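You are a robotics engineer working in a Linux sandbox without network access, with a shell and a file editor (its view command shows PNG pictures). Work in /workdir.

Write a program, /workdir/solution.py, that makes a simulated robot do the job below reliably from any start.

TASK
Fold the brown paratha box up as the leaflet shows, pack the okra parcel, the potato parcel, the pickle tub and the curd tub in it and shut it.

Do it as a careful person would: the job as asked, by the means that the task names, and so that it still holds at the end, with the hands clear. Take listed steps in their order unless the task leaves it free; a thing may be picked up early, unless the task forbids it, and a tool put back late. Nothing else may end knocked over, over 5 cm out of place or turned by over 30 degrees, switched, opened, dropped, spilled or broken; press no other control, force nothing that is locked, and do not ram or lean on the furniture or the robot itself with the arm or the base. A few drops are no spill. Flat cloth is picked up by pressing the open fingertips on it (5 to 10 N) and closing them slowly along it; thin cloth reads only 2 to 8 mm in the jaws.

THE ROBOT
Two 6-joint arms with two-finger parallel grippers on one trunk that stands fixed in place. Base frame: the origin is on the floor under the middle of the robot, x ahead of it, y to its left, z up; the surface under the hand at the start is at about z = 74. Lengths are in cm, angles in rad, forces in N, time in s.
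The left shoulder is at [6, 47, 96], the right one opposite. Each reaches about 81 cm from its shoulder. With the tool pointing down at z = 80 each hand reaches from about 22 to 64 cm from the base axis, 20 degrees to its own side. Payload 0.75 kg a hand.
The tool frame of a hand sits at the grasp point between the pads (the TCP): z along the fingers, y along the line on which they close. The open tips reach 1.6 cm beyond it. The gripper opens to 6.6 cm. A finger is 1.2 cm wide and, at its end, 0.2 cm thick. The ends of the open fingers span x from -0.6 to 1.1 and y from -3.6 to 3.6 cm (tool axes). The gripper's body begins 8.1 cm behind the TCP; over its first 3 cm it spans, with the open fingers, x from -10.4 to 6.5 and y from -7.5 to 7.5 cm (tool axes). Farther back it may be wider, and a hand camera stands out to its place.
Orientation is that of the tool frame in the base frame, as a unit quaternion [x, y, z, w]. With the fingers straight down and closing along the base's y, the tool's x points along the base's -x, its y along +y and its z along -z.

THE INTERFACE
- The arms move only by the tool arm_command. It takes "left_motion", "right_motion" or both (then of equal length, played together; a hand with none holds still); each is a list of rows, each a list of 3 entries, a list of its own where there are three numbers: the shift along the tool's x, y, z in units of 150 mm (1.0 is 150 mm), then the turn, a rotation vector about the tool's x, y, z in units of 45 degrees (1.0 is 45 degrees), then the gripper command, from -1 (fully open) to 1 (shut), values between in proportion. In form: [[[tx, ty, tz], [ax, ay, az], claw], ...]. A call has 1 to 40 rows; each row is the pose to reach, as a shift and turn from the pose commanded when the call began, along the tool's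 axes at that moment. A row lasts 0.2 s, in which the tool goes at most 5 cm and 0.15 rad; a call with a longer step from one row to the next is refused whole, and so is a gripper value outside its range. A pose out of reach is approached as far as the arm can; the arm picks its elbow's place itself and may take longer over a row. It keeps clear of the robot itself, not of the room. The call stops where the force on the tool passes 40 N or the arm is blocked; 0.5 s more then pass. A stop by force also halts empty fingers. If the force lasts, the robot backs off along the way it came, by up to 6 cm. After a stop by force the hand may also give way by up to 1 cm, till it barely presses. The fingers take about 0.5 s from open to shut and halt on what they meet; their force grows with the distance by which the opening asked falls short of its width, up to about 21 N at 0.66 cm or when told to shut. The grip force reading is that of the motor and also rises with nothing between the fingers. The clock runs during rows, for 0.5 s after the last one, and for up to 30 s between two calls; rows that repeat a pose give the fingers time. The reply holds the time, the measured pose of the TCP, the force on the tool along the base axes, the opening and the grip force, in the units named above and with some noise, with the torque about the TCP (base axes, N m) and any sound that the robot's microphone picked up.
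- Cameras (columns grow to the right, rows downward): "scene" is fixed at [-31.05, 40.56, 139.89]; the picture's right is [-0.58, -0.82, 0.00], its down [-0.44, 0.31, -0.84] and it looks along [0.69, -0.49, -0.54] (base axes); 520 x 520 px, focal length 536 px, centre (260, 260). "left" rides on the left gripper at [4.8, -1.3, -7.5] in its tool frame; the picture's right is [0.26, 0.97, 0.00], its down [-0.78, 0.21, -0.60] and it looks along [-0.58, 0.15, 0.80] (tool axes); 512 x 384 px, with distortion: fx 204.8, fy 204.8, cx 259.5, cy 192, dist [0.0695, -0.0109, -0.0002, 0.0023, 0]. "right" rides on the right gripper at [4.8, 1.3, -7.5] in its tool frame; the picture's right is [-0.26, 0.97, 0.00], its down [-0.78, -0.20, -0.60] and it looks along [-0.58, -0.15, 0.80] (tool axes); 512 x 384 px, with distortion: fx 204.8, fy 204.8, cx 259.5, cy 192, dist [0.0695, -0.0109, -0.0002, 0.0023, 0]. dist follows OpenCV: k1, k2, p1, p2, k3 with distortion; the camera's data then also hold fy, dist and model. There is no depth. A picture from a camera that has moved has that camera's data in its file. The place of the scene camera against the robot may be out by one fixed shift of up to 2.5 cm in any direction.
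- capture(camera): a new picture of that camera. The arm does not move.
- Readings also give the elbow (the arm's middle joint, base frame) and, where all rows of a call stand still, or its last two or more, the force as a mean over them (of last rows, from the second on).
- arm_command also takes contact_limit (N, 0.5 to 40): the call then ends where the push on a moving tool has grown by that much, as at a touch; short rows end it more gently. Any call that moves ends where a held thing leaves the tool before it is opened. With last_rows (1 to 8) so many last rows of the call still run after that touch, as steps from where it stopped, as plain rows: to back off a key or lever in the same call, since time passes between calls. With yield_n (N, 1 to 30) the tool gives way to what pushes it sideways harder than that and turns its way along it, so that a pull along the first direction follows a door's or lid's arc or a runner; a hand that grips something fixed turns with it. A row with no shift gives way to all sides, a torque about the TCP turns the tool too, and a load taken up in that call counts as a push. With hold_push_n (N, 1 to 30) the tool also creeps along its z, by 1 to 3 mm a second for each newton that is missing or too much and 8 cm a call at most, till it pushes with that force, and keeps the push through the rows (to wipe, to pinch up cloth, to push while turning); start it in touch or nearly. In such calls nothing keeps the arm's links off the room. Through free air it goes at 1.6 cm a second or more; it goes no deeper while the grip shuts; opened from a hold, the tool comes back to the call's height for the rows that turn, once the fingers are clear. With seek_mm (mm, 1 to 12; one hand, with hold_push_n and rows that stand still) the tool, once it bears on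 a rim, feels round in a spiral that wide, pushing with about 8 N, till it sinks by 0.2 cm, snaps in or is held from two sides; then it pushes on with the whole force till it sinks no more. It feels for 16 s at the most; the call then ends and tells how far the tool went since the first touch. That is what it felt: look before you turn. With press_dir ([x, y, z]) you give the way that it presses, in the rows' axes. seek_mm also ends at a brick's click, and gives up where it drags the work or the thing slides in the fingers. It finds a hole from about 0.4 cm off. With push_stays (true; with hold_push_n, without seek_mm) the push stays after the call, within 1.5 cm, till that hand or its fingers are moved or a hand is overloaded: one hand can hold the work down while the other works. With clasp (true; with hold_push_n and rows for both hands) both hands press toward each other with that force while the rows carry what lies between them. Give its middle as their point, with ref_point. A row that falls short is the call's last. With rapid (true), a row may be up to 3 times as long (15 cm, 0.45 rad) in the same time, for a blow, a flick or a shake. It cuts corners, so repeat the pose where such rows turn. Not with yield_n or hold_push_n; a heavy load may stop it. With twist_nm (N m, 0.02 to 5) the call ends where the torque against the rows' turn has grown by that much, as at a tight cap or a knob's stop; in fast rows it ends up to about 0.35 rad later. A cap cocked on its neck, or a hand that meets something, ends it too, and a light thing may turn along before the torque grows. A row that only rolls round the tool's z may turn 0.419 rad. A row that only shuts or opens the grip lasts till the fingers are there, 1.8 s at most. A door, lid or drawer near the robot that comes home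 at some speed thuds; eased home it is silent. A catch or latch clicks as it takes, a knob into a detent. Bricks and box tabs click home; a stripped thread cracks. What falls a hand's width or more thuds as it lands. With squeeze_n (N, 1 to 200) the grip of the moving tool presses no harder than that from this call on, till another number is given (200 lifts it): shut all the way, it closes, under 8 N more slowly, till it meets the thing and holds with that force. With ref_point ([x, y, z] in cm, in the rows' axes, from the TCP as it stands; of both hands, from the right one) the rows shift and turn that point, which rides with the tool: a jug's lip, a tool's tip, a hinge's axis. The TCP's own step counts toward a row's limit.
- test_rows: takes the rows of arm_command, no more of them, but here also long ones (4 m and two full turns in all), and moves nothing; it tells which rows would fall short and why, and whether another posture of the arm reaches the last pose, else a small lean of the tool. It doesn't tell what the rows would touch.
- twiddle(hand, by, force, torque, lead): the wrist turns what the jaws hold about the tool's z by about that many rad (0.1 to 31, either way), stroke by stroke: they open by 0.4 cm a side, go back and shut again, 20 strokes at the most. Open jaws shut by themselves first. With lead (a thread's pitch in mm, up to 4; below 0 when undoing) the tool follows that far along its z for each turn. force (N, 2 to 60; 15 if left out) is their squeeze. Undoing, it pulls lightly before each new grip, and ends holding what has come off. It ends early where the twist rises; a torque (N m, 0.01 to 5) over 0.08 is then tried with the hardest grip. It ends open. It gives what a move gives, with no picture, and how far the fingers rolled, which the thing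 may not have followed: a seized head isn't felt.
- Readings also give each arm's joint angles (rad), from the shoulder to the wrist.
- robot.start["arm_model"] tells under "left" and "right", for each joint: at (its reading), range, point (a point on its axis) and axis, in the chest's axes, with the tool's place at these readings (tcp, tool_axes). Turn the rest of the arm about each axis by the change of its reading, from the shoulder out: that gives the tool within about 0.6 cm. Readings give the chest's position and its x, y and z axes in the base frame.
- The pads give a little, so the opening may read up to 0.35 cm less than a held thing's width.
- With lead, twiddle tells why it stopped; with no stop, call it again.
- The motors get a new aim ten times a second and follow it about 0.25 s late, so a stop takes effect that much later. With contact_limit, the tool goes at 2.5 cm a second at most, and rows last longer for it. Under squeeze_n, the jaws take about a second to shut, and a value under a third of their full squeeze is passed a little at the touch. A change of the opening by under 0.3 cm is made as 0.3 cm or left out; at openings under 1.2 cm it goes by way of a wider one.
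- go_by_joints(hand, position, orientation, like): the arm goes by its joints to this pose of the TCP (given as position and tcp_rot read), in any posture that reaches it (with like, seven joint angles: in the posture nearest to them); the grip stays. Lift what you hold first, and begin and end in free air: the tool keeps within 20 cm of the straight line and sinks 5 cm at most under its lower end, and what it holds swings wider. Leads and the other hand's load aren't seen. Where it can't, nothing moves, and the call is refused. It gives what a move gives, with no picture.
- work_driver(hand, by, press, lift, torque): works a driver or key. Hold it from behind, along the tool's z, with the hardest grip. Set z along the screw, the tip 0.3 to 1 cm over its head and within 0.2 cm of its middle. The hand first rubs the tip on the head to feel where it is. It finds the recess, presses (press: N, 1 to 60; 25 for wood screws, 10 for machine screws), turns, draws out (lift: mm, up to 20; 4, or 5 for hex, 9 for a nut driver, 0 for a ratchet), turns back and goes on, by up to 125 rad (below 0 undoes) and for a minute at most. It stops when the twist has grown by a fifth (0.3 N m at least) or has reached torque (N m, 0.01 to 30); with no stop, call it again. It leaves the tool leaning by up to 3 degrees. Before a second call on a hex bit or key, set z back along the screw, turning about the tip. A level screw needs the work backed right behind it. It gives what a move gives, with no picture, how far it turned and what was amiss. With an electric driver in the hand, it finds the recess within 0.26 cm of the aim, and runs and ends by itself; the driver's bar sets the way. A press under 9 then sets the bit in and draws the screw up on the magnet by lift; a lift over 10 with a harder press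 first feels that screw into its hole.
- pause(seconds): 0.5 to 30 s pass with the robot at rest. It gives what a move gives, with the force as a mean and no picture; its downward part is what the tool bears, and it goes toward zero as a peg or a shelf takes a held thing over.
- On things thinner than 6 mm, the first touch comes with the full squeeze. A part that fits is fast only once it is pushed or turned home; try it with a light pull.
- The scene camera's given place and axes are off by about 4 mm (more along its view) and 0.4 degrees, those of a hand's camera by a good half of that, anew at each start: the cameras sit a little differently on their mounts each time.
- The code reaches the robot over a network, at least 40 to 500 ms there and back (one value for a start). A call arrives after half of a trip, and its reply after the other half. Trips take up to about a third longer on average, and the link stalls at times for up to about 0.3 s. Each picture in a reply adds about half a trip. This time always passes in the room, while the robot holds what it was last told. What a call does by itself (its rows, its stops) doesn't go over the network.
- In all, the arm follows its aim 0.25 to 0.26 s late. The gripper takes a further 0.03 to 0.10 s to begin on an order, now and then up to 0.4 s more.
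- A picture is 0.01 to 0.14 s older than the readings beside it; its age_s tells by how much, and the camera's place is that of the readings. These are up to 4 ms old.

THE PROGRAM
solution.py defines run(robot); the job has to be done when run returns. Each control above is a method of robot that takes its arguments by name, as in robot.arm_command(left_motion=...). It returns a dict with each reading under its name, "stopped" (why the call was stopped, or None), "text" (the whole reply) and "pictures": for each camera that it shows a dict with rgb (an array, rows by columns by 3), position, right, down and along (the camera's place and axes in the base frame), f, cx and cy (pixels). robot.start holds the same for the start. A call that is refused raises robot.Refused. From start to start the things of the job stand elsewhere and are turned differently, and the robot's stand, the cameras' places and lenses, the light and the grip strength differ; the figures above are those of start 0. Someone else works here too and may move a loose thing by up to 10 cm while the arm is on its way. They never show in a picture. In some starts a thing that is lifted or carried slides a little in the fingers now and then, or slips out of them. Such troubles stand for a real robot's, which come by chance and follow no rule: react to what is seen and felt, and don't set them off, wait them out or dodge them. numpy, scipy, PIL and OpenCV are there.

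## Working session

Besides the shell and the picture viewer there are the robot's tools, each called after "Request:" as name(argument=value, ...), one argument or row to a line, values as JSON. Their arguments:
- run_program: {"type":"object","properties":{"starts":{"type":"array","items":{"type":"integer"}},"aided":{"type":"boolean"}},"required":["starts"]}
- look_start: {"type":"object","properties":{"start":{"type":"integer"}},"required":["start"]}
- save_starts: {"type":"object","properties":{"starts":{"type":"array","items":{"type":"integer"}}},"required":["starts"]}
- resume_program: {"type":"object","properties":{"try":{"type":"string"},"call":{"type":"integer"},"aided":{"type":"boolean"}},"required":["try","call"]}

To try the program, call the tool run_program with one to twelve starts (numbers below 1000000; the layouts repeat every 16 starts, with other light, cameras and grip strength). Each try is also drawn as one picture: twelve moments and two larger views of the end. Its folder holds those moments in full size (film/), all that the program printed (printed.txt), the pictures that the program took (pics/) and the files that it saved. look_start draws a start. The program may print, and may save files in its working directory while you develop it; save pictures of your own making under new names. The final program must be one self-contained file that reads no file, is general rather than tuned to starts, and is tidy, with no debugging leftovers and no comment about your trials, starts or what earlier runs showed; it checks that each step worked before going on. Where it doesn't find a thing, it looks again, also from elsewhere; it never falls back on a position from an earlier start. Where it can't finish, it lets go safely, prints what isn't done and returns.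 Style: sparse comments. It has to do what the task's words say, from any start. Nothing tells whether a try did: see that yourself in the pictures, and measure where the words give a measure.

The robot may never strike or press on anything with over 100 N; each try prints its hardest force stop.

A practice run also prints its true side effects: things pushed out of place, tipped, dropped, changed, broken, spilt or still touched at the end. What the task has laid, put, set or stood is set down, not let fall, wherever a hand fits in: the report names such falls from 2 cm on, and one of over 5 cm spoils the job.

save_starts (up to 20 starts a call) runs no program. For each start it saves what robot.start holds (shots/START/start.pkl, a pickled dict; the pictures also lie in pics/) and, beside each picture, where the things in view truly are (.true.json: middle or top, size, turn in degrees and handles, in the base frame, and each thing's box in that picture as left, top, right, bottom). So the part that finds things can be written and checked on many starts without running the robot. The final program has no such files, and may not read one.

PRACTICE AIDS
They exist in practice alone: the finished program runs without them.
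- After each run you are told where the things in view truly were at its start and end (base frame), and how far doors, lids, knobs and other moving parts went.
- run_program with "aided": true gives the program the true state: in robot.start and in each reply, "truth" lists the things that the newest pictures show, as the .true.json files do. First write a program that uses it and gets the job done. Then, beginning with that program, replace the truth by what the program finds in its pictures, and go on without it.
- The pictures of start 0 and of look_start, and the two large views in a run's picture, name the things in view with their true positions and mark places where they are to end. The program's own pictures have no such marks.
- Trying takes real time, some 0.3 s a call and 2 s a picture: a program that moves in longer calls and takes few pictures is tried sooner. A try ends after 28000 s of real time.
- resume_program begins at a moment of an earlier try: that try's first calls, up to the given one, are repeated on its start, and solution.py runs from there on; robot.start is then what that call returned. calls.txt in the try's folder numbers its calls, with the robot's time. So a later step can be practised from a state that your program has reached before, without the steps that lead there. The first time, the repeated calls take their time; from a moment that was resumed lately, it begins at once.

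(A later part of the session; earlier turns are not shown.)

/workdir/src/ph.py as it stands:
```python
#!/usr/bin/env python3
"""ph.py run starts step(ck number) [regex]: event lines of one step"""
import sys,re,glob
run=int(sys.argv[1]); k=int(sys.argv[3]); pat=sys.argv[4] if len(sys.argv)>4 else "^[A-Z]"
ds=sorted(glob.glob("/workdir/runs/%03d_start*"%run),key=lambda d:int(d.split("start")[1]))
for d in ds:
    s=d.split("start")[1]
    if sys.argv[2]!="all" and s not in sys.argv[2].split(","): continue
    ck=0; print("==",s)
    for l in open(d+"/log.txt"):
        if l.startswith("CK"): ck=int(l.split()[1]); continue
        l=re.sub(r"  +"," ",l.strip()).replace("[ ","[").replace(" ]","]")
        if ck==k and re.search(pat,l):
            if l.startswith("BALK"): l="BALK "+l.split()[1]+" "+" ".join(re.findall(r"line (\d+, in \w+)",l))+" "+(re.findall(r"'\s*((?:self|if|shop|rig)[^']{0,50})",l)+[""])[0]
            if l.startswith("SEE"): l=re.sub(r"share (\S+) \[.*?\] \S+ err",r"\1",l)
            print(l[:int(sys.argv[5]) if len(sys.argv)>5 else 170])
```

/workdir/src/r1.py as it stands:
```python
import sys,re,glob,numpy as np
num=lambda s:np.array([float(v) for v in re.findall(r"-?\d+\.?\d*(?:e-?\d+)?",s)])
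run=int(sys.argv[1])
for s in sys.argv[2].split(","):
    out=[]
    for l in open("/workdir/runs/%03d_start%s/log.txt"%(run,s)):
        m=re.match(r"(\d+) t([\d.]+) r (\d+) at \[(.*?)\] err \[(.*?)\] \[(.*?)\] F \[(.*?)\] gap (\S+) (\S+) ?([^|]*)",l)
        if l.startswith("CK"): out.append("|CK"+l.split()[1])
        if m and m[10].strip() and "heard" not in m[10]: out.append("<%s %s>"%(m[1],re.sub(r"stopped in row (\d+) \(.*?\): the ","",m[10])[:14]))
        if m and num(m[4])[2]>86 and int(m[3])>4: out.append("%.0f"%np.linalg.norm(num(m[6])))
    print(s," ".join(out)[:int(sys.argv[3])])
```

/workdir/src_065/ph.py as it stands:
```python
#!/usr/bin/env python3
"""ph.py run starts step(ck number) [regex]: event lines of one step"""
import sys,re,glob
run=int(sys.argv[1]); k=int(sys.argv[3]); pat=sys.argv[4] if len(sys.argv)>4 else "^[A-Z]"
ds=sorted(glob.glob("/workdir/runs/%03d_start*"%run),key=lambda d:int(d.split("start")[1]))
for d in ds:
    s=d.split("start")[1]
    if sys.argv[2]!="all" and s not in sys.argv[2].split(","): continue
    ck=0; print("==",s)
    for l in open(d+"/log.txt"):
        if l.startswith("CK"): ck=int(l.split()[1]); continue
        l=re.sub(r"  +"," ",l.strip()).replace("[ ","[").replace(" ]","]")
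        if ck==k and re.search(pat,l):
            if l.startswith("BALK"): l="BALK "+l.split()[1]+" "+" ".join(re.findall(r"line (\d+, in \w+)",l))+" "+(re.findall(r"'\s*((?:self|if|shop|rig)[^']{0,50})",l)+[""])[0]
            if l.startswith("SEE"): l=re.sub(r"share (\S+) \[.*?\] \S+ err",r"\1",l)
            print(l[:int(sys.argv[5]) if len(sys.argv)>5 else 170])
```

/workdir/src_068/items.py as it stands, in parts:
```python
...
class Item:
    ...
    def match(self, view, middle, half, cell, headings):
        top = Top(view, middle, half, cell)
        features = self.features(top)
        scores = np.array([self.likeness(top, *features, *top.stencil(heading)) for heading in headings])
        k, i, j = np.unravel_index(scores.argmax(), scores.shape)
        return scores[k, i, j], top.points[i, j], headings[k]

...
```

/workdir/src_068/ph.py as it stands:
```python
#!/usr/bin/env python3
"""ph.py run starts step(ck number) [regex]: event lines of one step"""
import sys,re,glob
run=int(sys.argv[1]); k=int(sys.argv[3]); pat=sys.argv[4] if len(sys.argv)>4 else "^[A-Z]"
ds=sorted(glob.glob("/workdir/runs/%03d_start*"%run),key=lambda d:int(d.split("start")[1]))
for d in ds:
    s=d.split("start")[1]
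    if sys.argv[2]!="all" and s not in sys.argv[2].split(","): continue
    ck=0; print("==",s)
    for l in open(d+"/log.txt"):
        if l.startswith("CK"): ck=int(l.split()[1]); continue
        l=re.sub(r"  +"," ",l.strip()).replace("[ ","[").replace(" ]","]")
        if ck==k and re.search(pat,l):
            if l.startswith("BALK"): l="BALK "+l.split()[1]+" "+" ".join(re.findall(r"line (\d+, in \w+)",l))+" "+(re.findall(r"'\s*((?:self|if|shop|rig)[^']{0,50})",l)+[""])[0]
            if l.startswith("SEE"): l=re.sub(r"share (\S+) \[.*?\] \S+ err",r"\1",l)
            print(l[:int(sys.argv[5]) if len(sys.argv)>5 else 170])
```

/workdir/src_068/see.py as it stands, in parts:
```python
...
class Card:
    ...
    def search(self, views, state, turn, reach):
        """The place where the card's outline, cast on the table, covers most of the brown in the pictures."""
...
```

```bash
cd /workdir/src; ./lg.py 68 16 212 240 rs | cut -c1-170; ./lg.py 68 16 550 565 rs | cut -c1-200; grep -n "^22[0-9] \|^230 " ../runs/068_start16/log.txt | cut -c1-400
```

```text
212 r1 -9.7,-1.7,1.8 e-0.1,-0.0,-0.3 F2,3,-2 g6.53/0  | 40.4,-15.5 -6 rs=46
213 r1 -9.6,-1.7,2.2 e-0.1,-0.1,0.0 F2,3,-3 g6.53/0  | 40.4,-15.5 -6 rs=46
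214 r2 -9.6,-1.7,1.8 e-0.1,-0.1,0.1 F0,2,3 g6.53/0  | 40.4,-15.5 -6 rs=46
215 r2 -9.7,-1.9,1.5 e-0.1,-0.3,-0.2 F-1,1,14 g6.51/0  | 40.4,-15.5 -6 rs=46
TAKE 215 right side rest 44 inside 2.6 depth 3.71 skew 0
216 r5 -9.1,-2.0,1.8 e-0.0,-0.4,-0.3 F-4,-1,20 g5.35/0  | 40.3,-15.5 -6 rs=62
217 r5 -8.5,-1.9,2.1 e0.1,-0.4,-0.3 F-6,-2,30 g4.7/0  | 40.3,-15.6 -6 rs=77
218 r4 -8.0,-1.8,2.2 e-0.0,-0.4,-0.2 F-4,-2,23 g4.35/0  | 40.3,-15.6 -6 rs=87
219 r4 -7.5,-1.8,2.2 e-0.1,-0.4,-0.2 F-5,-2,26 g3.75/0  | 40.3,-15.6 -6 rs=98
220 r4 -6.8,-1.9,2.0 e0.1,-0.4,-0.3 F-4,1,22 g2.67/0  | 40.2,-15.6 -6 rs=113
221 r4 -6.4,-1.9,2.0 e-0.1,-0.5,-0.3 F-6,-2,27 g2.3/0  | 40.2,-15.6 -6 rs=124
222 r4 -6.0,-2.0,1.6 e-0.2,-0.5,-0.4 F-6,-3,27 g1.59/0  | 40.2,-15.6 -6 rs=139
223 r4 -6.1,-2.0,1.7 e-0.4,-0.5,-0.1 F-3,-3,9 g1.92/0 STOP4:held | 40.2,-15.6 -6 rs=134
224 r1 -5.9,-1.9,1.5 e-0.2,-0.5,-0.3 F-3,-3,2 g1.38/3 STOP1:held | 40.2,-15.6 -6 rs=146
225 r1 -5.9,-2.0,1.5 e-0.2,-0.4,-0.3 F-2,-2,3 g1.35/2 STOP1:held | 40.2,-15.5 -6 rs=146
226 r1 -5.9,-2.0,1.5 e-0.2,-0.4,-0.3 F-3,-2,2 g1.35/2 STOP1:held | 40.2,-15.5 -6 rs=146
227 r1 -6.0,-2.0,1.5 e-0.2,-0.5,-0.3 F-4,-3,2 g1.35/2 STOP1:held | 40.3,-15.5 -6 rs=146
228 r1 -5.9,-2.0,1.5 e-0.2,-0.5,-0.3 F-4,-2,1 g1.35/3 STOP1:held | 40.3,-15.5 -6 rs=146
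229 r1 -5.9,-2.0,1.5 e-0.2,-0.5,-0.3 F-3,-2,2 g1.35/3 STOP1:held | 40.3,-15.5 -6 rs=146
230 r1 -5.9,-2.1,1.5 e-0.2,-0.5,-0.3 F-3,-2,2 g1.35/3 STOP1:held | 40.3,-15.5 -6 rs=146
231 r1 -5.9,-2.1,1.5 e-0.2,-0.5,-0.3 F-3,-2,3 g1.35/3 STOP1:held | 40.3,-15.5 -6 rs=146
232 r1 -5.9,-2.1,1.5 e-0.2,-0.5,-0.3 F-3,-2,1 g1.35/3 STOP1:held | 40.3,-15.5 -6 rs=146
233 r1 -5.9,-2.1,1.5 e-0.1,-0.5,-0.3 F-3,-3,3 g1.35/3 STOP1:held | 40.3,-15.5 -6 rs=146
234 r1 -5.9,-2.0,1.5 e-0.1,-0.5,-0.3 F-3,-3,2 g1.35/3 STOP1:held | 40.3,-15.5 -6 rs=146
235 r1 -5.9,-2.0,1.5 e-0.1,-0.5,-0.3 F-4,-2,2 g1.38/3 STOP1:held | 40.3,-15.5 -6 rs=146
236 r1 -5.9,-2.0,1.5 e-0.1,-0.5,-0.3 F-4,-3,1 g1.38/3 STOP1:held | 40.3,-15.5 -6 rs=146
237 r1 -5.9,-2.0,1.5 e-0.1,-0.5,-0.3 F-3,-3,2 g1.35/3 STOP1:held | 40.3,-15.5 -6 rs=146
238 r1 -5.9,-2.0,1.5 e-0.1,-0.5,-0.3 F-3,-2,2 g1.35/3 STOP1:held | 40.3,-15.5 -6 rs=146
239 r1 -5.9,-2.0,1.5 e-0.1,-0.5,-0.3 F-3,-2,3 g1.35/2 STOP1:held | 40.3,-15.5 -6 rs=146
240 r1 -5.9,-2.0,1.5 e-0.1,-0.5,-0.3 F-3,-2,1 g1.35/2 STOP1:held | 40.3,-15.5 -6 rs=146
550 r1 -6.0,-2.0,1.5 e0.8,-1.0,-0.3 F-3,-3,1 g1.35/3 STOP1:held | 41.2,-16.5 -8 rs=145
551 r1 -6.0,-2.0,1.5 e0.8,-1.1,-0.3 F-4,-3,2 g1.35/2 STOP1:held | 41.2,-16.5 -8 rs=145
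552 r1 -6.0,-2.0,1.5 e0.8,-1.1,-0.3 F-3,-2,2 g1.35/3 STOP1:held | 41.2,-16.5 -8 rs=145
553 r1 -6.0,-2.0,1.5 e0.8,-1.1,-0.3 F-3,-2,2 g1.35/3 STOP1:held | 41.2,-16.5 -8 rs=145
554 r1 -6.0,-2.0,1.5 e0.8,-1.0,-0.3 F-3,-2,2 g1.35/3 STOP1:held | 41.2,-16.5 -8 rs=145
555 r1 -5.9,-2.0,1.5 e0.8,-1.1,-0.3 F3,2,26 g1.27/0  | 41.2,-16.5 -8 rs=147
556 r4 -5.8,-2.0,1.4 e0.8,-1.1,-0.3 F-1,-1,25 g0.97/11  | 41.2,-16.5 -8 rs=156
557 r4 -5.8,-2.0,1.3 e0.7,-1.1,-0.1 F-7,-2,29 g0.84/24  | 41.2,-16.5 -8 rs=158
BEND 557 to 170
558 r26 -0.1,-2.1,15.9 e-0.1,-0.5,0.4 F-6,-5,1 g6.51/0  | 41.5,-15.6 -7 rs=91
SEE 559 r1 share 0.98 [ 41.86 -15.61] -7 err [ 0.36 -0.01] 0.1 lbe=0/-27 rs=91/91 rfe=-28/-29 rbe=0/-30
FAIL 559 sides Trouble('time is up')
BALK 559 [' f(self, *a, **k); return old(self, *a, **k)', ' ~^^^^^^^^^^^^^^^', ' File "solution.py", line 2017, in _', ' if shop.rig.reading["time"] >
PLAN 559 turn in the right front ear here (0, 1) slack 2.0 room 1.0
560 r8 -9.5,8.9,16.3 e0.2,0.1,0.5 F5,8,-0 g6.51/0  | 41.5,-15.6 -7 rs=91
SEE 561 r1 share 1.00 [ 41.7 -15.47] -7 err [0.2 0.13] 0.1 lbe=0/-27 rs=91/91 rfe=-28/-29 rbe=0/-30
562 r5 -9.5,9.1,3.5 e0.4,0.2,0.8 F0,1,1 g6.51/0  | 41.5,-15.6 -7 rs=91
563 r1 -9.7,8.9,2.9 e0.1,-0.0,0.1 F2,2,2 g6.51/0  | 41.5,-15.6 -7 rs=91
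564 r2 -9.9,8.7,1.7 e-0.1,-0.2,-0.3 F-1,-4,8 g6.51/0  | 41.5,-15.6 -7 rs=91
565 r2 -9.9,8.7,1.7 e-0.0,-0.2,-0.3 F-0,-2,17 g6.51/0  | 41.5,-15.6 -7 rs=91
231:220 t334.0 r 4 at [ 33.23 -16.75  76.01] err [ 0.04 -0.4  -0.31] [ 0.   0.7 -0.3] F [-3.6  1.1 22.3] gap 2.67 0.0 | [40.2, -15.6, 74.1] -6  lbe=-28 lfe=-28 ls=89 rs=113
232:221 t336.0 r 4 at [ 33.64 -16.86  75.96] err [-0.13 -0.46 -0.32] [-0.1  1.1 -0.5] F [-5.9 -1.  27.1] gap 2.3 0.1 | [40.2, -15.6, 74.1] -6  lbe=-28 lfe=-28 ls=89 rfe=-1 rs=124
233:222 t337.4 r 4 at [ 33.99 -16.94  75.62] err [-0.23 -0.48 -0.37] [-0.2  1.3 -0.3] F [-6.7 -2.  26.8] gap 1.59 0.1 | [40.2, -15.6, 74.1] -6  lbe=-28 lfe=-28 ls=89 rfe=-3 rs=139
234:223 t339.5 r 4 at [ 33.95 -16.91  75.71] err [-0.43 -0.44 -0.1 ] [ 0.1  2.  -0.2] F [-3.4 -3.1  8.8] gap 1.92 0.0 stopped in row 4 (right hand): the held thing left the tool; the commanded pose is now the measured one | [40.2, -15.6, 74.1] -6  lbe=-28 lfe=-28 ls=89 rfe=-16 rs=134
235:224 t341.1 r 1 at [ 34.11 -16.9   75.53] err [-0.27 -0.43 -0.28] [-0.1  1.6 -0.3] F [-3.4 -3.   2.4] gap 1.38 3.0 stopped in row 1 (right hand): the held thing left the tool; the commanded pose is now the measured one | [40.2, -15.6, 74.1] -6  lbe=-28 lfe=-28 ls=89 rfe=-24 rs=146
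236:225 t342.7 r 1 at [ 34.15 -16.89  75.53] err [-0.24 -0.42 -0.28] [-0.3  2.1 -0.2] F [-2.6 -1.6  2.8] gap 1.35 2.0 stopped in row 1 (right hand): the held thing left the tool; the commanded pose is now the measured one | [40.2, -15.5, 74.1] -6  lbe=-28 lfe=-28 ls=89 rfe=-24 rs=146
237:226 t344.3 r 1 at [ 34.16 -16.89  75.53] err [-0.23 -0.42 -0.28] [-0.1  2.  -0. ] F [-3.1 -2.1  2.2] gap 1.35 2.5 stopped in row 1 (right hand): the held thing left the tool; the commanded pose is now the measured one | [40.2, -15.5, 74.1] -6  lbe=-28 lfe=-28 ls=89 rfe=-24 rs=146
238:227 t345.8 r 1 at [ 34.16 -16.9   75.53] err [-0.23 -0.43 -0.28] [0.1 1.9 0.1] F [-4.  -2.4  2.1] gap 1.35 2.5 stopped in row 1 (right hand): the held thing left the tool; the commanded pose is now the measured one | [40.3, -15.5, 74.1] -6  lbe=-28 lfe=-28 ls=89 rfe=-24 rs=146
239:228 t347.3 r 1 at [ 34.17 -16.91  75.5 ] err [-0.22 -0.44 -0.31] [0.1 1.9 0.1] F [-3.9 -1.8  1.4] gap 1.35 3.0 stopped in row 1 (right hand): the held thing left the tool; the commanded pose is now the measured one | [40.3, -15.5, 74.1] -6  lbe=-28 lfe=-28 ls=89 rfe=-24 rs=146
240:229 t348.9 r 1 at [ 34.17 -16.91  75.5 ] err [-0.22 -0.44 -0.31] [0.1 1.9 0.1] F [-3.  -1.9  1.8] gap 1.35 3.0 stopped in row 1 (right hand): the held thing left the tool; the commanded pose is now the measured one | [40.3, -15.5, 74.1] -6  lbe=-28 lfe=-28 ls=89 rfe=-24 rs=146
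241:230 t350.5 r 1 at [ 34.18 -16.92  75.5 ] err [-0.21 -0.45 -0.31] [0.1 1.9 0.1] F [-3.6 -1.9  2. ] gap 1.35 3.0 stopped in row 1 (right hand): the held thing left the tool; the commanded pose is now the measured one | [40.3, -15.5, 74.1] -6  lbe=-28 lfe=-28 ls=89 rfe=-24 rs=146
```

```bash
cd /workdir/src; cat f6.py; cat > f7.py <<'EOF'
import sys,re,glob,collections
rows=[]
for run in sys.argv[1].split(","):
  for d in sorted(glob.glob("/workdir/runs/%03d_start*"%int(run))):
    L=open(d+"/log.txt").read().split("\n"); ck=0
    for i,l in enumerate(L):
        if l.startswith("CK"): ck=int(l.split()[1])
        m=re.match(r"TAKE (\d+) (.*) rest 0 inside (\S+) depth (\S+) skew (\S+) first (\S+) (\S+) (\S+)",l)
        if m:
            sh="".join(w[0] for w in m[2].split())
            ang=lambda l:float((re.findall(r" %s=(-?\d+)(?: |$)"%sh,l)+["0"])[0])
            r0=ang(L[i-1]); last=r0;peak=0
            for j in range(i+1,len(L)):
                if L[j][:1].isdigit(): last=ang(L[j]); peak=max(peak,last)
                if re.match("SEE|BALK|TAKE|CK",L[j]): break
            rows.append((d.split("start")[1],m[1],ck,sh,float(m[3]),float(m[4]),m[6],m[7],m[8],r0,peak,last))
for ckset in ((1,3),(6,)):
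  print(ckset)
  for col in (6,7,8):
    c=collections.defaultdict(list)
    for r in rows:
        if r[2] in ckset: c[r[col]].append(r[11]>7)
    print({k:"%d/%d"%(sum(v),len(v)) for k,v in sorted(c.items())})
  c=collections.defaultdict(list)
  for r in rows:
    if r[2] in ckset: c[r[6:9]].append(r[10])
  for k,v in sorted(c.items()): print(k,[int(x) for x in v])
EOF
python3 f7.py 68
```

```text
import sys,re,glob,math,numpy as np,collections
num=lambda s:np.array([float(v) for v in re.findall(r"-?\d+\.?\d*(?:e-?\d+)?",s)])
rows=[]
for run in sys.argv[1].split(","):
  for d in sorted(glob.glob("/workdir/runs/%03d_start*"%int(run))):
    L=open(d+"/log.txt").read().split("\n")
    for i,l in enumerate(L):
        m=re.match(r"TAKE (\d+) (.*) rest 0 inside (\S+) depth (\S+) skew (\S+)",l)
        if not m: continue
        sh="".join(w[0] for w in m[2].split()); ang=lambda l:float((re.findall(r" %s=(-?\d+)(?: |$)"%sh,l)+["0"])[0])
        peak=0;n=0
        for j in range(i+1,len(L)):
            if L[j][:1].isdigit(): peak=max(peak,ang(L[j])); n+=1
            if re.match("SEE|BALK|TAKE|CK",L[j]): break
        g=re.search(r"err \[(.*?)\] \[(.*?)\] F \[(.*?)\] gap (\S+) (\S+)",L[i-1]); g0=re.search(r"F \[(.*?)\] gap (\S+) (\S+)",L[i-2])
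        k=0
        while re.match(r"\d+ t\S+ \w 1 ",L[i-2-k]): k+=1
        rows.append((d[-2:].strip("t"),sh,int(m[5]),float(m[3]),float(m[4]),k,num(g[3])[2],num(g0[1])[2],float(g[4]),float(g[5]),peak))
def by(name,f):
    G=collections.defaultdict(list)
    for r in rows: G[f(r)].append(r[-1])
    print(name," ".join("%s:%d/%d/%d"%(k,sum(p<5 for p in v),sum(5<=p<20 for p in v),sum(p>=20 for p in v)) for k,v in sorted(G.items())))
by("start",lambda r:int(r[0])); by("flap",lambda r:r[1]); by("skew",lambda r:abs(r[2])); by("inside",lambda r:round(r[3]/0.3)*3); by("depth",lambda r:round(r[4]*20)*5); by("steps",lambda r:r[5]); by("F",lambda r:round(r[6]/4)*4); by("F0",lambda r:round(r[7]/4)*4); by("sq",lambda r:round(r[9]/2)*2); by("gap",lambda r:round(r[8]*5)*2)
(1, 3)
{'0.07': '13/30', '0.14': '21/46'}
{'13': '14/26', '6': '14/29', '9': '6/21'}
{'0': '21/30', '0.8': '13/46'}
('0.07', '13', '0') [18, 3]
('0.07', '13', '0.8') [13, 0, 0, 0, 0, 14, 48, 0]
('0.07', '6', '0') [4, 42, 43, 48]
('0.07', '6', '0.8') [0, 42, 5, 6, 48]
('0.07', '9', '0') [3, 54, 49, 6]
('0.07', '9', '0.8') [0, 17, 48, 0, 0, 0, 6]
('0.14', '13', '0') [8, 42, 0, 0, 5, 50, 16, 38, 15, 51, 49, 36]
('0.14', '13', '0.8') [16, 0, 0, 6]
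('0.14', '6', '0') [41, 54, 49, 54, 40, 6, 0]
('0.14', '6', '0.8') [50, 0, 0, 0, 0, 48, 0, 50, 0, 0, 43, 0, 0]
('0.14', '9', '0') [11]
('0.14', '9', '0.8') [0, 0, 0, 0, 39, 4, 0, 6, 6]
(6,)
{'0.07': '8/61', '0.14': '13/60'}
{'13': '10/48', '6': '6/35', '9': '5/38'}
{'0': '17/66', '0.8': '4/55'}
('0.07', '13', '0') [48, 3, 0, 0, 0, 0, 0, 0, 10, 0, 0, 0, 0, 0]
('0.07', '13', '0.8') [0, 0, 0, 0, 0, 1, 0, 0, 0, 0, 0, 0, 0, 44]
('0.07', '6', '0') [0, 51, 52, 0, 0, 0, 0, 50, 0]
('0.07', '6', '0.8') [0, 0, 0, 0, 0, 0, 0, 0]
('0.07', '9', '0') [0, 1, 13, 51, 0, 0, 0, 0, 0, 0, 0, 4]
('0.07', '9', '0.8') [0, 0, 0, 0]
('0.14', '13', '0') [0, 47, 0, 0, 11, 56, 0, 6, 49, 0, 0, 9]
('0.14', '13', '0.8') [49, 49, 0, 0, 0, 0, 0, 0]
('0.14', '6', '0') [0, 0, 0, 0, 0, 8, 0, 48, 51, 0]
('0.14', '6', '0.8') [0, 0, 0, 0, 0, 0, 0, 0]
('0.14', '9', '0') [0, 0, 22, 0, 0, 0, 0, 0, 49]
('0.14', '9', '0.8') [1, 0, 3, 3, 0, 0, 0, 49, 0, 0, 0, 0, 0]
```

```bash
cd /workdir/src; ./folds.py 68 9,14,16,22 6 | sed 's/ | /\n   /g'; python3 r1.py 68 9,14,16,22 200 2>/dev/null | cut -c1-400
```

```text
== 9 llw@531[k20 i1.2 d0.22] 0/0>20/9>9
   llw@567[k10 i1.4 d0.69] 7/10>70/58>29
   llw@584[k20 i2.3 d2.24] 30/28>174/156>90
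   lf@622[k0 i1.7 d0.26] 0/1>51/50>21
   lf@631[k0 i2.5 d1.83] 22/18>70/68>31
   lf@644[k0 i2.9 d2.71] 35/28>119/116>60
   rlw@669[k20 i1.3 d0.20] 0/0>-/0>0
   rlw@695[k0 i1.4 d0.20] 0/0>20/0>0
   rlw@709[k0 i1.5 d0.24] 0/0>51/49>20
   rlw@718[k0 i2.3 d1.75] 21/20>174/158>93
== 14 llw@521[k20 i1.5 d0.10] 0/0>-/0>0
   llw@540[k20 i1.3 d0.09] 0/0>-/0>0
   llw@557[k20 i1.5 d0.01] 0/0>20/1>1
   llw@594[k10 i1.6 d0.14] 0/0>-/0>0
   llw@611[k10 i1.3 d0.07] 0/0>-/0>0
   llw@627[k20 i1.4 d0.04] 0/1>20/13>13
   llw@640[k20 i1.5 d1.03] 14/14>62/61>28
   llw@661[k20 i2.2 d1.82] 27/27>150/152>86
   llw@684[k20 i4.3 d4.53] 85/86>172/172>99
   lf@716[k0 i1.2 d0.22] 0/1>-/1>1
   lf@728[k0 i1.2 d0.23] 0/1>-/1>1
   lf@742[k0 i1.5 d0.15] 0/1>51/47>19
   lf@751[k0 i2.4 d1.75] 22/16>70/68>32
   lf@766[k0 i2.9 d2.68] 36/30>120/121>62
   rlw@791[k10 i1.2 d0.12] 0/0>-/0>0
   rlw@808[k10 i1.7 d0.06] 0/0>51/48>20
   rlw@822[k10 i2.0 d1.59] 22/19>76/71>34
   rlw@836[k10 i2.7 d2.60] 35/34>173/162>95
== 16 llw@892[k0 i1.4 d0.07] 0/0>20/3>3
   llw@911[k0 i1.4 d0.14] 0/3>-/3>3
   llw@929[k0 i1.4 d0.16] 0/3>-/3>3
   llw@965[k10 i1.4 d-0.00] 0/4>20/22>22
   llw@978[k10 i2.8 d2.02] 26/21>77/72>34
   llw@996[k0 i3.1 d2.75] 38/33>173/163>93
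   lf@1037[k0 i1.6 d0.09] 0/0>51/51>21
   lf@1048[k0 i2.3 d1.68] 22/21>118/119>64
   rlw@1079[k0 i1.5 d0.16] 0/0>20/0>0
   rlw@1093[k0 i1.2 d0.23] 0/0>-/0>0
   rlw@1109[k0 i1.4 d0.18] 0/0>51/49>20
   rlw@1120[k0 i2.1 d1.51] 20/20>89/96>49
   rlw@1138[k0 i3.0 d3.29] 47/49>173/166>96
== 22 llw@509[k0 i1.8 d0.32] 0/0>51/48>20
   llw@519[k0 i2.1 d1.53] 17/20>77/77>37
   llw@548[k10 i3.6 d3.51] 47/35>173/165>93
   lf@576[k0 i1.4 d0.28] 0/0>51/44>18
   lf@586[k0 i2.3 d1.83] 22/15>70/64>29
   lf@600[k0 i2.7 d2.67] 34/29>121/125>64
   rlw@633[k0 i1.2 d0.27] 0/0>-/0>0
   rlw@646[k0 i1.6 d0.25] 0/0>20/0>0
   rlw@664[k0 i1.5 d0.15] 0/0>20/0>0
   rlw@677[k10 i1.1 d0.25] 0/0>-/0>0
   rlw@690[k0 i1.5 d0.23] 0/0>20/0>0
   rlw@705[k10 i1.4 d0.23] 0/0>20/4>4
   rlw@716[k0 i1.7 d0.26] 0/4>51/51>21
   rlw@726[k0 i2.2 d1.74] 22/21>175/159>91
9 0 1 0 0 0 0 1 1 0 1 |CK1 0 0 1 0 1 0 1 1 0 1 1 <128 right hand out> 1 2 <158 held thing lef> <160 held thing lef> 2 1 1 1 1 <203 right hand out> <204 right hand out> <205 right hand out> <207 right ha
14 0 0 1 0 0 0 1 0 0 1 |CK1 1 1 0 1 0 1 1 1 0 <124 held thing lef> 1 1 0 2 0 <172 held thing lef> 1 1 1 1 0 0 <217 held thing lef> <218 held thing lef> 1 0 |CK2 1 1 0 1 0 1 1 |CK3 1 0 1 1 1 0 0 1 1 1 1 1
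16 0 1 1 1 1 0 1 1 1 1 |CK1 1 1 1 1 0 1 0 1 0 1 1 <141 held thing lef> <142 held thing lef> 1 1 1 <171 held thing lef> <172 held thing lef> 1 1 1 0 0 0 <223 held thing lef> <224 held thing lef> <225 held
22 0 0 1 1 1 1 0 1 1 |CK1 1 1 0 1 0 0 1 0 1 0 1 1 1 1 <159 held thing lef> 1 1 0 1 1 1 1 <207 held thing lef> 1 1 |CK2 1 0 1 0 1 1 1 1 0 |CK3 1 1 1 1 1 1 1 1 0 1 0 1 |CK4 1 1 0 1 |CK5 1 1 1 1 |CK6 1 0 1 
```

```bash
cd /workdir/src; cat > f8.py <<'EOF'
import sys,re,glob,collections,numpy as np
num=lambda s:np.array([float(v) for v in re.findall(r"-?\d+\.?\d*(?:e-?\d+)?",s)])
for run in sys.argv[1].split(","):
  for d in sorted(glob.glob("/workdir/runs/%03d_start*"%int(run))):
    if sys.argv[2]!="all" and d.split("start")[1] not in sys.argv[2].split(","): continue
    L=open(d+"/log.txt").read().split("\n"); ck=0
    for i,l in enumerate(L):
        if l.startswith("CK"): ck=int(l.split()[1])
        m=re.match(r"TAKE (\d+) (.*) rest 0 inside (\S+) depth (\S+) skew (\S+)( first (\S+) (\S+) (\S+))?",l)
        if m and m[9] in (None,"0") and str(ck) in sys.argv[3].split(","):
            sh="".join(w[0] for w in m[2].split())
            ang=lambda l:float((re.findall(r" %s=(-?\d+)(?: |$)"%sh,l)+["0"])[0])
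            peak=0
            for j in range(i+1,len(L)):
                if L[j][:1].isdigit(): peak=max(peak,ang(L[j]))
                if re.match("SEE|BALK|TAKE|CK",L[j]): break
            k=0
            while re.match(r"\d+ t\S+ \w 1 ",L[i-2-k]): k+=1
            P=lambda l:re.search(r"err \[(.*?)\] \[(.*?)\] F \[(.*?)\] gap (\S+) (\S+)",l)
            g,g0,g1=P(L[i-1]),P(L[i-2]),P(L[i+1])
            print(d.split("start")[1],m[1],sh,"k",m[5],"sq",m[8],"steps",k,"in",m[3],"d",m[4],"F0",num(g0[3]).round(),"F",num(g[3]).round(),"rot",num(g[2]),"gap",g0[4],g[4],g[5],"then",g1[4],g1[5],"peak",int(peak))
EOF
python3 f8.py 68 9,14,16,22 6; python3 f8.py 68 all 1,3
```

```text
14 557 llw k 20 sq 9 steps 5 in 1.5 d 0.01 F0 [5. 0. 2.] F [ 4. -1.  4.] rot [ 0.1 -0.1 -0.2] gap 6.51 5.98 4.6 then 4.76 0.0 peak 1
14 611 llw k 10 sq 6 steps 5 in 1.3 d 0.07 F0 [5. 1. 3.] F [ 3. -0.  1.] rot [-0.1  0.3 -0. ] gap 6.49 5.75 1.5 then 6.51 0.1 peak 0
14 627 llw k 20 sq 9 steps 4 in 1.4 d 0.04 F0 [6. 2. 2.] F [ 5. -0.  4.] rot [-0.   0.   0.2] gap 6.51 5.84 4.8 then 4.67 0.1 peak 13
14 742 lf k 0 sq 13 steps 3 in 1.5 d 0.15 F0 [ 3. -0. 10.] F [ 3. -2.  8.] rot [-0.1 -0.1  0.1] gap 6.53 5.91 6.6 then 4.9 4.7 peak 47
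14 808 rlw k 10 sq 13 steps 6 in 1.7 d 0.06 F0 [-2. -1. 19.] F [-3. -0. 23.] rot [-0.1 -0.1  0.1] gap 6.51 6.21 10.3 then 5.2 5.5 peak 48
16 892 llw k 0 sq 13 steps 5 in 1.4 d 0.07 F0 [6. 2. 5.] F [7. 2. 6.] rot [-0.1  0.1 -0. ] gap 6.48 5.91 8.0 then 4.51 0.0 peak 3
16 965 llw k 10 sq 9 steps 6 in 1.4 d -0.00 F0 [5. 3. 4.] F [4. 1. 3.] rot [-0.4  0.1  0.7] gap 6.48 5.89 4.5 then 4.56 0.0 peak 22
16 1037 lf k 0 sq 9 steps 5 in 1.6 d 0.09 F0 [-5. -1. 26.] F [-5. -1. 22.] rot [ 0.1  0.3 -0.2] gap 6.51 6.05 8.7 then 5.48 7.2 peak 51
16 1079 rlw k 0 sq 6 steps 3 in 1.5 d 0.16 F0 [-0. -1. 15.] F [-0. -1. 16.] rot [-0.1  0.1  0.1] gap 6.56 5.94 8.4 then 4.54 0.0 peak 0
22 509 llw k 0 sq 6 steps 2 in 1.8 d 0.32 F0 [6. 3. 7.] F [6. 2. 7.] rot [-0.3  0.2  0.1] gap 6.5 6.28 6.4 then 5.72 5.8 peak 48
22 646 rlw k 0 sq 13 steps 2 in 1.6 d 0.25 F0 [-0. -1. 13.] F [-0.  1. 15.] rot [-0.4  0.3  0.1] gap 6.53 6.06 8.7 then 4.54 0.1 peak 0
22 664 rlw k 0 sq 13 steps 5 in 1.5 d 0.15 F0 [-0.  1. 11.] F [-2. -1. 16.] rot [-0.4  0.4 -0.3] gap 6.59 5.95 6.2 then 4.81 0.0 peak 0
22 690 rlw k 0 sq 9 steps 4 in 1.5 d 0.23 F0 [-6. -2. 22.] F [-4. -2. 23.] rot [-0.3  0.1 -0.1] gap 6.44 6.02 9.1 then 4.52 0.1 peak 0
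22 705 rlw k 10 sq 9 steps 2 in 1.4 d 0.23 F0 [-1. -1.  7.] F [-1. -1.  8.] rot [-0.6  0.5  0.1] gap 6.58 5.86 4.3 then 4.67 0.1 peak 4
22 716 rlw k 0 sq 6 steps 1 in 1.7 d 0.26 F0 [ 1.  1. 12.] F [-3.  1. 20.] rot [-0.3  0.3 -0.5] gap 6.46 6.22 5.5 then 5.34 4.2 peak 51
9 531 llw k 20 sq 13 steps 4 in 1.2 d 0.22 F0 [ 2. -0.  4.] F [ 6. -1.  4.] rot [-0.1  0.6  0.1] gap 6.53 5.72 4.0 then 4.39 0.0 peak 9
9 622 lf k 0 sq 6 steps 3 in 1.7 d 0.26 F0 [ 2. -1.  9.] F [ 2. -2. 14.] rot [ 0.   0.3 -0. ] gap 6.5 6.14 4.9 then 5.59 5.7 peak 50
9 695 rlw k 0 sq 6 steps 2 in 1.4 d 0.20 F0 [ 0. -1. 10.] F [ 0.  0. 12.] rot [-0.2  0.5  0.2] gap 6.53 5.85 7.8 then 4.63 0.1 peak 0
9 709 rlw k 0 sq 9 steps 4 in 1.5 d 0.24 F0 [-4. -0. 20.] F [-0. -1. 17.] rot [-0.2 -0.1 -0. ] gap 6.5 6.01 8.6 then 5.49 9.0 peak 49
1 252 iw k 0 sq 6 steps 4 in 1.0 d 0.19 F0 [ 2.  3. 12.] F [ 3.  2. 16.] rot [-0.2  0.4  0.2] gap 6.5 6.27 7.3 then 5.82 5.0 peak 41
12 68 ls k 0 sq 6 steps 5 in 1.2 d 0.15 F0 [ 6.  5. 12.] F [ 6.  8. 12.] rot [ 0.1 -0.1 -0.1] gap 6.46 6.37 6.9 then 5.22 0.1 peak 4
12 82 ls k 10 sq 6 steps 1 in 0.9 d 0.20 F0 [ 3.  4. 16.] F [ 7.  4. 14.] rot [-0.3 -0.5  0.2] gap 6.49 6.03 5.0 then 5.52 7.3 peak 54
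14 69 ls k 10 sq 13 steps 4 in 1.0 d 0.13 F0 [ 5.  4. 13.] F [ 7.  3. 13.] rot [ 0.  -0.3  0. ] gap 6.44 6.1 9.8 then 4.81 0.1 peak 8
14 317 iw k 0 sq 6 steps 2 in 1.0 d 0.24 F0 [ 4.  6. 11.] F [ 4.  5. 13.] rot [ 0.2  0.1 -0. ] gap 6.51 6.28 7.6 then 5.77 6.7 peak 42
15 191 rs k 0 sq 6 steps 3 in 0.9 d 0.20 F0 [-6. -3. 27.] F [-3. -1. 22.] rot [-0.5  0.2  0. ] gap 6.5 6.01 4.2 then 5.62 5.1 peak 49
15 306 iw k 0 sq 9 steps 4 in 1.1 d 0.19 F0 [ 5.  4. 13.] F [ 5.  5. 12.] rot [ 0.   0.1 -0.1] gap 6.47 6.33 8.8 then 4.83 0.1 peak 11
16 170 rs k 0 sq 13 steps 3 in 1.1 d 0.26 F0 [-0. -2. 19.] F [-0. -2. 18.] rot [-0.3 -0.1  0. ] gap 6.48 6.21 12.2 then 5.02 0.0 peak 18
16 658 iw k 0 sq 6 steps 4 in 1.1 d 0.29 F0 [ 6. 10. 10.] F [ 5.  9. 13.] rot [-0.1  0.2  0.1] gap 6.48 6.37 6.0 then 5.89 7.5 peak 43
18 79 ls k 20 sq 9 steps 5 in 1.2 d 0.08 F0 [6. 2. 9.] F [6. 2. 9.] rot [ 0.3 -0.1  0.1] gap 6.43 6.39 6.9 then 5.24 0.2 peak 3
18 96 ls k 20 sq 6 steps 4 in 1.1 d 0.13 F0 [6. 3. 8.] F [ 5.  3. 12.] rot [ 0.   0.1 -0.1] gap 6.46 6.26 8.4 then 5.75 3.7 peak 54
18 338 iw k 0 sq 13 steps 4 in 1.1 d 0.15 F0 [ 5.  4. 11.] F [ 6.  6. 13.] rot [ 0.2 -0.3  0. ] gap 6.53 6.32 11.0 then 5.1 0.0 peak 3
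18 354 iw k 0 sq 13 steps 3 in 1.0 d 0.17 F0 [ 4.  3. 11.] F [ 4.  5. 13.] rot [ 0.2  0.2 -0.1] gap 6.53 6.29 11.0 then 5.13 7.2 peak 42
19 134 rs k 0 sq 13 steps 2 in 0.8 d 0.17 F0 [-3. -1. 18.] F [-0. -0. 16.] rot [-0.8  0.4 -0.1] gap 6.48 5.93 8.5 then 4.81 0.0 peak 0
20 49 ls k 10 sq 6 steps 1 in 1.0 d 0.33 F0 [ 6.  3. 12.] F [ 6.  2. 12.] rot [-0.2 -0.4 -0.2] gap 6.55 6.16 7.4 then 5.77 5.8 peak 48
20 129 rs k 0 sq 13 steps 5 in 1.0 d 0.16 F0 [-2. -0. 19.] F [-1.  0. 19.] rot [-0.2  0.2 -0.1] gap 6.51 6.14 11.8 then 5.13 0.1 peak 0
20 190 rs k 10 sq 13 steps 4 in 1.0 d 0.13 F0 [-0.  1.  9.] F [ 2.  2. 15.] rot [-0.2  0.4 -0.1] gap 6.6 6.1 11.2 then 4.88 0.0 peak 5
20 223 rs k 0 sq 9 steps 4 in 1.0 d 0.14 F0 [-1. -1. 16.] F [ 0.  1. 18.] rot [-0.   0.5 -0. ] gap 6.53 6.16 6.4 then 5.41 6.7 peak 54
21 51 rs k 0 sq 9 steps 3 in 1.0 d 0.16 F0 [-4. -2. 20.] F [-5. -2. 22.] rot [-0.1 -0.  -0. ] gap 6.56 6.14 7.2 then 5.58 7.0 peak 49
21 156 ls k 10 sq 9 steps 5 in 1.2 d 0.13 F0 [ 9.  3. 11.] F [ 1. -0. 10.] rot [-0.2  0.1 -0. ] gap 6.5 6.34 6.6 then 4.92 0.0 peak 6
21 202 ls k 10 sq 13 steps 3 in 0.9 d 0.14 F0 [ 6.  2. 14.] F [ 2.  0. 13.] rot [-0.2 -0.3 -0.2] gap 6.5 6.05 10.4 then 5.05 7.7 peak 50
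22 158 ls k 0 sq 13 steps 4 in 0.9 d 0.33 F0 [ 7.  6. 10.] F [5. 4. 9.] rot [-0.2  0.3 -0. ] gap 6.54 6.02 8.9 then 4.78 0.1 peak 16
22 330 iw k 0 sq 13 steps 1 in 1.0 d 0.34 F0 [ 0.  1. 13.] F [ 4.  6. 13.] rot [ 0.3  0.2 -0.1] gap 6.46 6.28 11.4 then 5.2 7.5 peak 38
23 66 ls k 0 sq 13 steps 3 in 0.8 d 0.21 F0 [ 6.  1. 11.] F [7. 2. 8.] rot [ 0.  -0.  -0.1] gap 6.46 5.94 5.7 then 5.08 0.0 peak 15
23 163 rs k 0 sq 13 steps 4 in 0.7 d 0.13 F0 [-4. -3. 22.] F [-2. -2. 19.] rot [-0.2  0.2 -0.5] gap 6.52 5.88 5.5 then 4.9 7.1 peak 51
23 288 iw k 0 sq 6 steps 2 in 1.2 d 0.30 F0 [ 6.  6. 11.] F [ 3.  2. 11.] rot [0.1 0.2 0.1] gap 6.5 6.48 6.9 then 6.0 6.5 peak 40
9 50 ls k 0 sq 6 steps 3 in 1.4 d 0.30 F0 [ 3.  2. 10.] F [ 4.  2. 11.] rot [-0.1 -0.1  0.3] gap 6.58 6.5 7.4 then 5.02 0.0 peak 6
9 94 ls k 20 sq 13 steps 2 in 0.7 d 0.25 F0 [4. 3. 2.] F [7. 4. 7.] rot [-0.  -0.1 -0.1] gap 6.55 5.85 4.7 then 4.86 3.9 peak 49
9 190 rs k 0 sq 6 steps 3 in 0.7 d 0.25 F0 [-2. -1.  8.] F [-1. -1. 10.] rot [-0.3  0.4  0.1] gap 6.5 5.82 8.4 then 4.71 0.2 peak 0
9 355 iw k 0 sq 13 steps 2 in 0.7 d 0.30 F0 [6. 4. 9.] F [ 3.  3. 11.] rot [ 0.3  0.4 -0.2] gap 6.5 5.98 9.7 then 5.02 7.4 peak 36
```

```bash
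cd /workdir/src; ./ph.py 68 9,14,22 10 '^[A-Z]' 200; tail -3 ../runs/068_start14/log.txt | cut -c1-250; grep CK ../runs/068_start{9,14,22}/log.txt | tail -40 | grep -E "CK (10|11)"
```

```text
== 9
PLAN 909 shut the lid with its flaps inside here (0,) slack 1.6 room 3.8
SEE 911 r1 0.99 [-0.25 -0.35] -0.4 ls=90/90
SEE 917 l1 0.99 [-0.14 -0.56] -1.9 bw=91/19 l=58/58 lf=60/58 ls=90/90
SEE 919 l2 0.99 [-0.17 -0.51] -1.9 bw=89/19 l=60/58 lf=61/58 ls=90/90
SEE 930 l1 0.95 [-0.03 -0.66] -0.5 bw=95/19 l=86/92 lf=77/88 ls=90/90
SEE 932 l2 1.00 [-0.06 -0.66] -0.2 bw=93/19 l=86/92 lf=89/88 ls=90/90
== 14
PLAN 1054 shut the lid with its flaps inside here (0,) slack 1.6 room 4.7
SEE 1056 r1 0.97 [-0.15 -0.39] -1.0 ls=90/90
SEE 1063 l1 0.99 [-0.17 -0.37] -1.8 bw=91/22 l=56/57 lf=61/61 ls=90/90
SEE 1065 l2 0.97 [-0.19 -0.46] -1.8 bw=90/22 l=58/57 lf=62/61 ls=90/90
BALK 1069 1655, in do 832, in move self.move(*(self.tucking(k, *station) for station in s
PLAN 1071 shut the lid with its flaps inside here (0,) slack 1.5 room 4.7
SEE 1074 r1 0.92 [-0.09 -0.57] -0.7 bw=95/43 l=85/39 lf=62/63 ls=90/90
SEE 1082 l1 0.84 [-0.21 -0.4] -2.2 bw=83/17 l=7/40 lf=62/70 ls=90/90
SEE 1084 l2 0.72 [-0.2 -0.43] -1.4 bw=76/17 l=2/40 lf=62/70 ls=90/90
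BALK 1088 1655, in do 832, in move self.move(*(self.tucking(k, *station) for station in s
PLAN 1092 shut the lid with its flaps inside here (0,) slack 1.6 room 4.7
SEE 1095 r1 0.78 [-0.17 -0.3] -1.0 bw=78/17 l=0/32 lf=62/70 ls=90/90
SEE 1102 l1 0.60 [5.89 -18.52] -0.4 bw=87/1 l=91/56 lf=63/98 ls=90/90
SEE 1104 l1 0.66 [6.15 -18.64] -1.6 bw=88/1 l=88/56 lf=60/98 ls=90/90
BALK 1107 1655, in do 832, in move self.move(*(self.tucking(k, *station) for station in s
FAIL 1109 shut Trouble('could not shut the lid with its flaps inside')
BALK 1109 1907, in shut 1068, in carry_out self.shop.carry_out(Shut(self.shop))
== 22
PLAN 979 shut the lid with its flaps inside here (0,) slack 2.0 room 4.1
SEE 981 r1 0.98 [-0.37 -0.04] -0.3 ls=90/90
SEE 987 l1 0.83 [3.31 -11.15] -3.7 bw=94/90 l=55/49 lf=63/63 ls=90/90
SEE 989 l1 0.33 [0.56 1.11] -7.8 bw=89/90 l=61/49 lf=63/63 ls=90/90
BALK 989 1061, in carry_out 1651, in do 
PLAN 991 shut the lid with its flaps inside here (0,) slack 2.0 room 4.9
SEE 994 r1 0.54 [0.72 -0.19] -7.9 bw=86/71 l=92/49 lf=63/107 ls=90/90
SEE 996 r1 0.46 [13.16 -9.75] -35.7 bw=89/65 l=83/33 lf=77/64 ls=90/90
SEE 998 r1 0.43 [0.79 -0.25] -1.2 bw=88/53 l=90/28 lf=42/64 ls=90/90
SEE 1000 r2 0.81 [-0.23 0.39] -3.5 bw=80/53 l=25/36 lf=69/64 ls=90/90
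SEE 1002 r1 0.34 [-11.55 -11.43] 34.3 bw=80/32
SEE 1004 r2 0.73 [-0.37 -0.31] -2.6 bw=81/32
SEE 1006 r1 0.23 [-10.7 -12.41] 32.4 bw=80/32
SEE 1008 r2 0.75 [-0.43 -0.39] -2.3 bw=80/32
SEE 1016 l1 0.91 [-0.46 -0.21] -1.1 bw=96/7 l=83/18 lf=68/64
SEE 1018 l2 0.93 [-0.51 -0.16] -0.7 bw=96/7 l=83/18 lf=77/64
BALK 1023 1655, in do 832, in move self.move(*(self.tucking(k, *station) for station in s
PLAN 1023 shut the lid with its flaps inside here (0,) slack 2.0 room 2.9
SEE 1026 r1 0.91 [-0.38 -0.05] -0.6 bw=93/7 l=88/18 lf=53/64
SEE 1032 l1 0.77 [-0.44 -0.07] -0.9 bw=94/7 l=70/18 lf=95/64
SEE 1034 l2 0.94 [-0.48 -0.1] -0.9 bw=94/7 l=96/18 lf=102/64
BALK 1038 1655, in do 832, in move self.move(*(self.tucking(k, *station) for station in s
FAIL 1038 shut Trouble('could not shut the lid with its flaps inside')
BALK 1038 1907, in shut 1068, in carry_out self.shop.carry_out(Shut(self.shop))
1111 t1787.5 r 3 at [ 34.56 -19.95  87.57] err [ 0.54 -1.06 -1.71] [ 1.3 -0.7 -0.3] F [-0.1  0.8 -2. ] gap 6.53 0.0 right hand out of reach, approached as far as the arm can: row 1 (row 1: the arm would meet the other arm; sho | [29.8, -8.8, 74.1] 19
CK 11 call 1111 t 1788 real 2509 next 
END
../runs/068_start9/log.txt:CK 10 call 909 t 1416 real 2039 next shut
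../runs/068_start9/log.txt:CK 11 call 934 t 1468 real 2123 next 
../runs/068_start14/log.txt:CK 10 call 1054 t 1668 real 2330 next shut
../runs/068_start14/log.txt:CK 11 call 1111 t 1788 real 2509 next 
../runs/068_start22/log.txt:CK 10 call 979 t 1481 real 2108 next shut
../runs/068_start22/log.txt:CK 11 call 1038 t 1592 real 2269 next 
```

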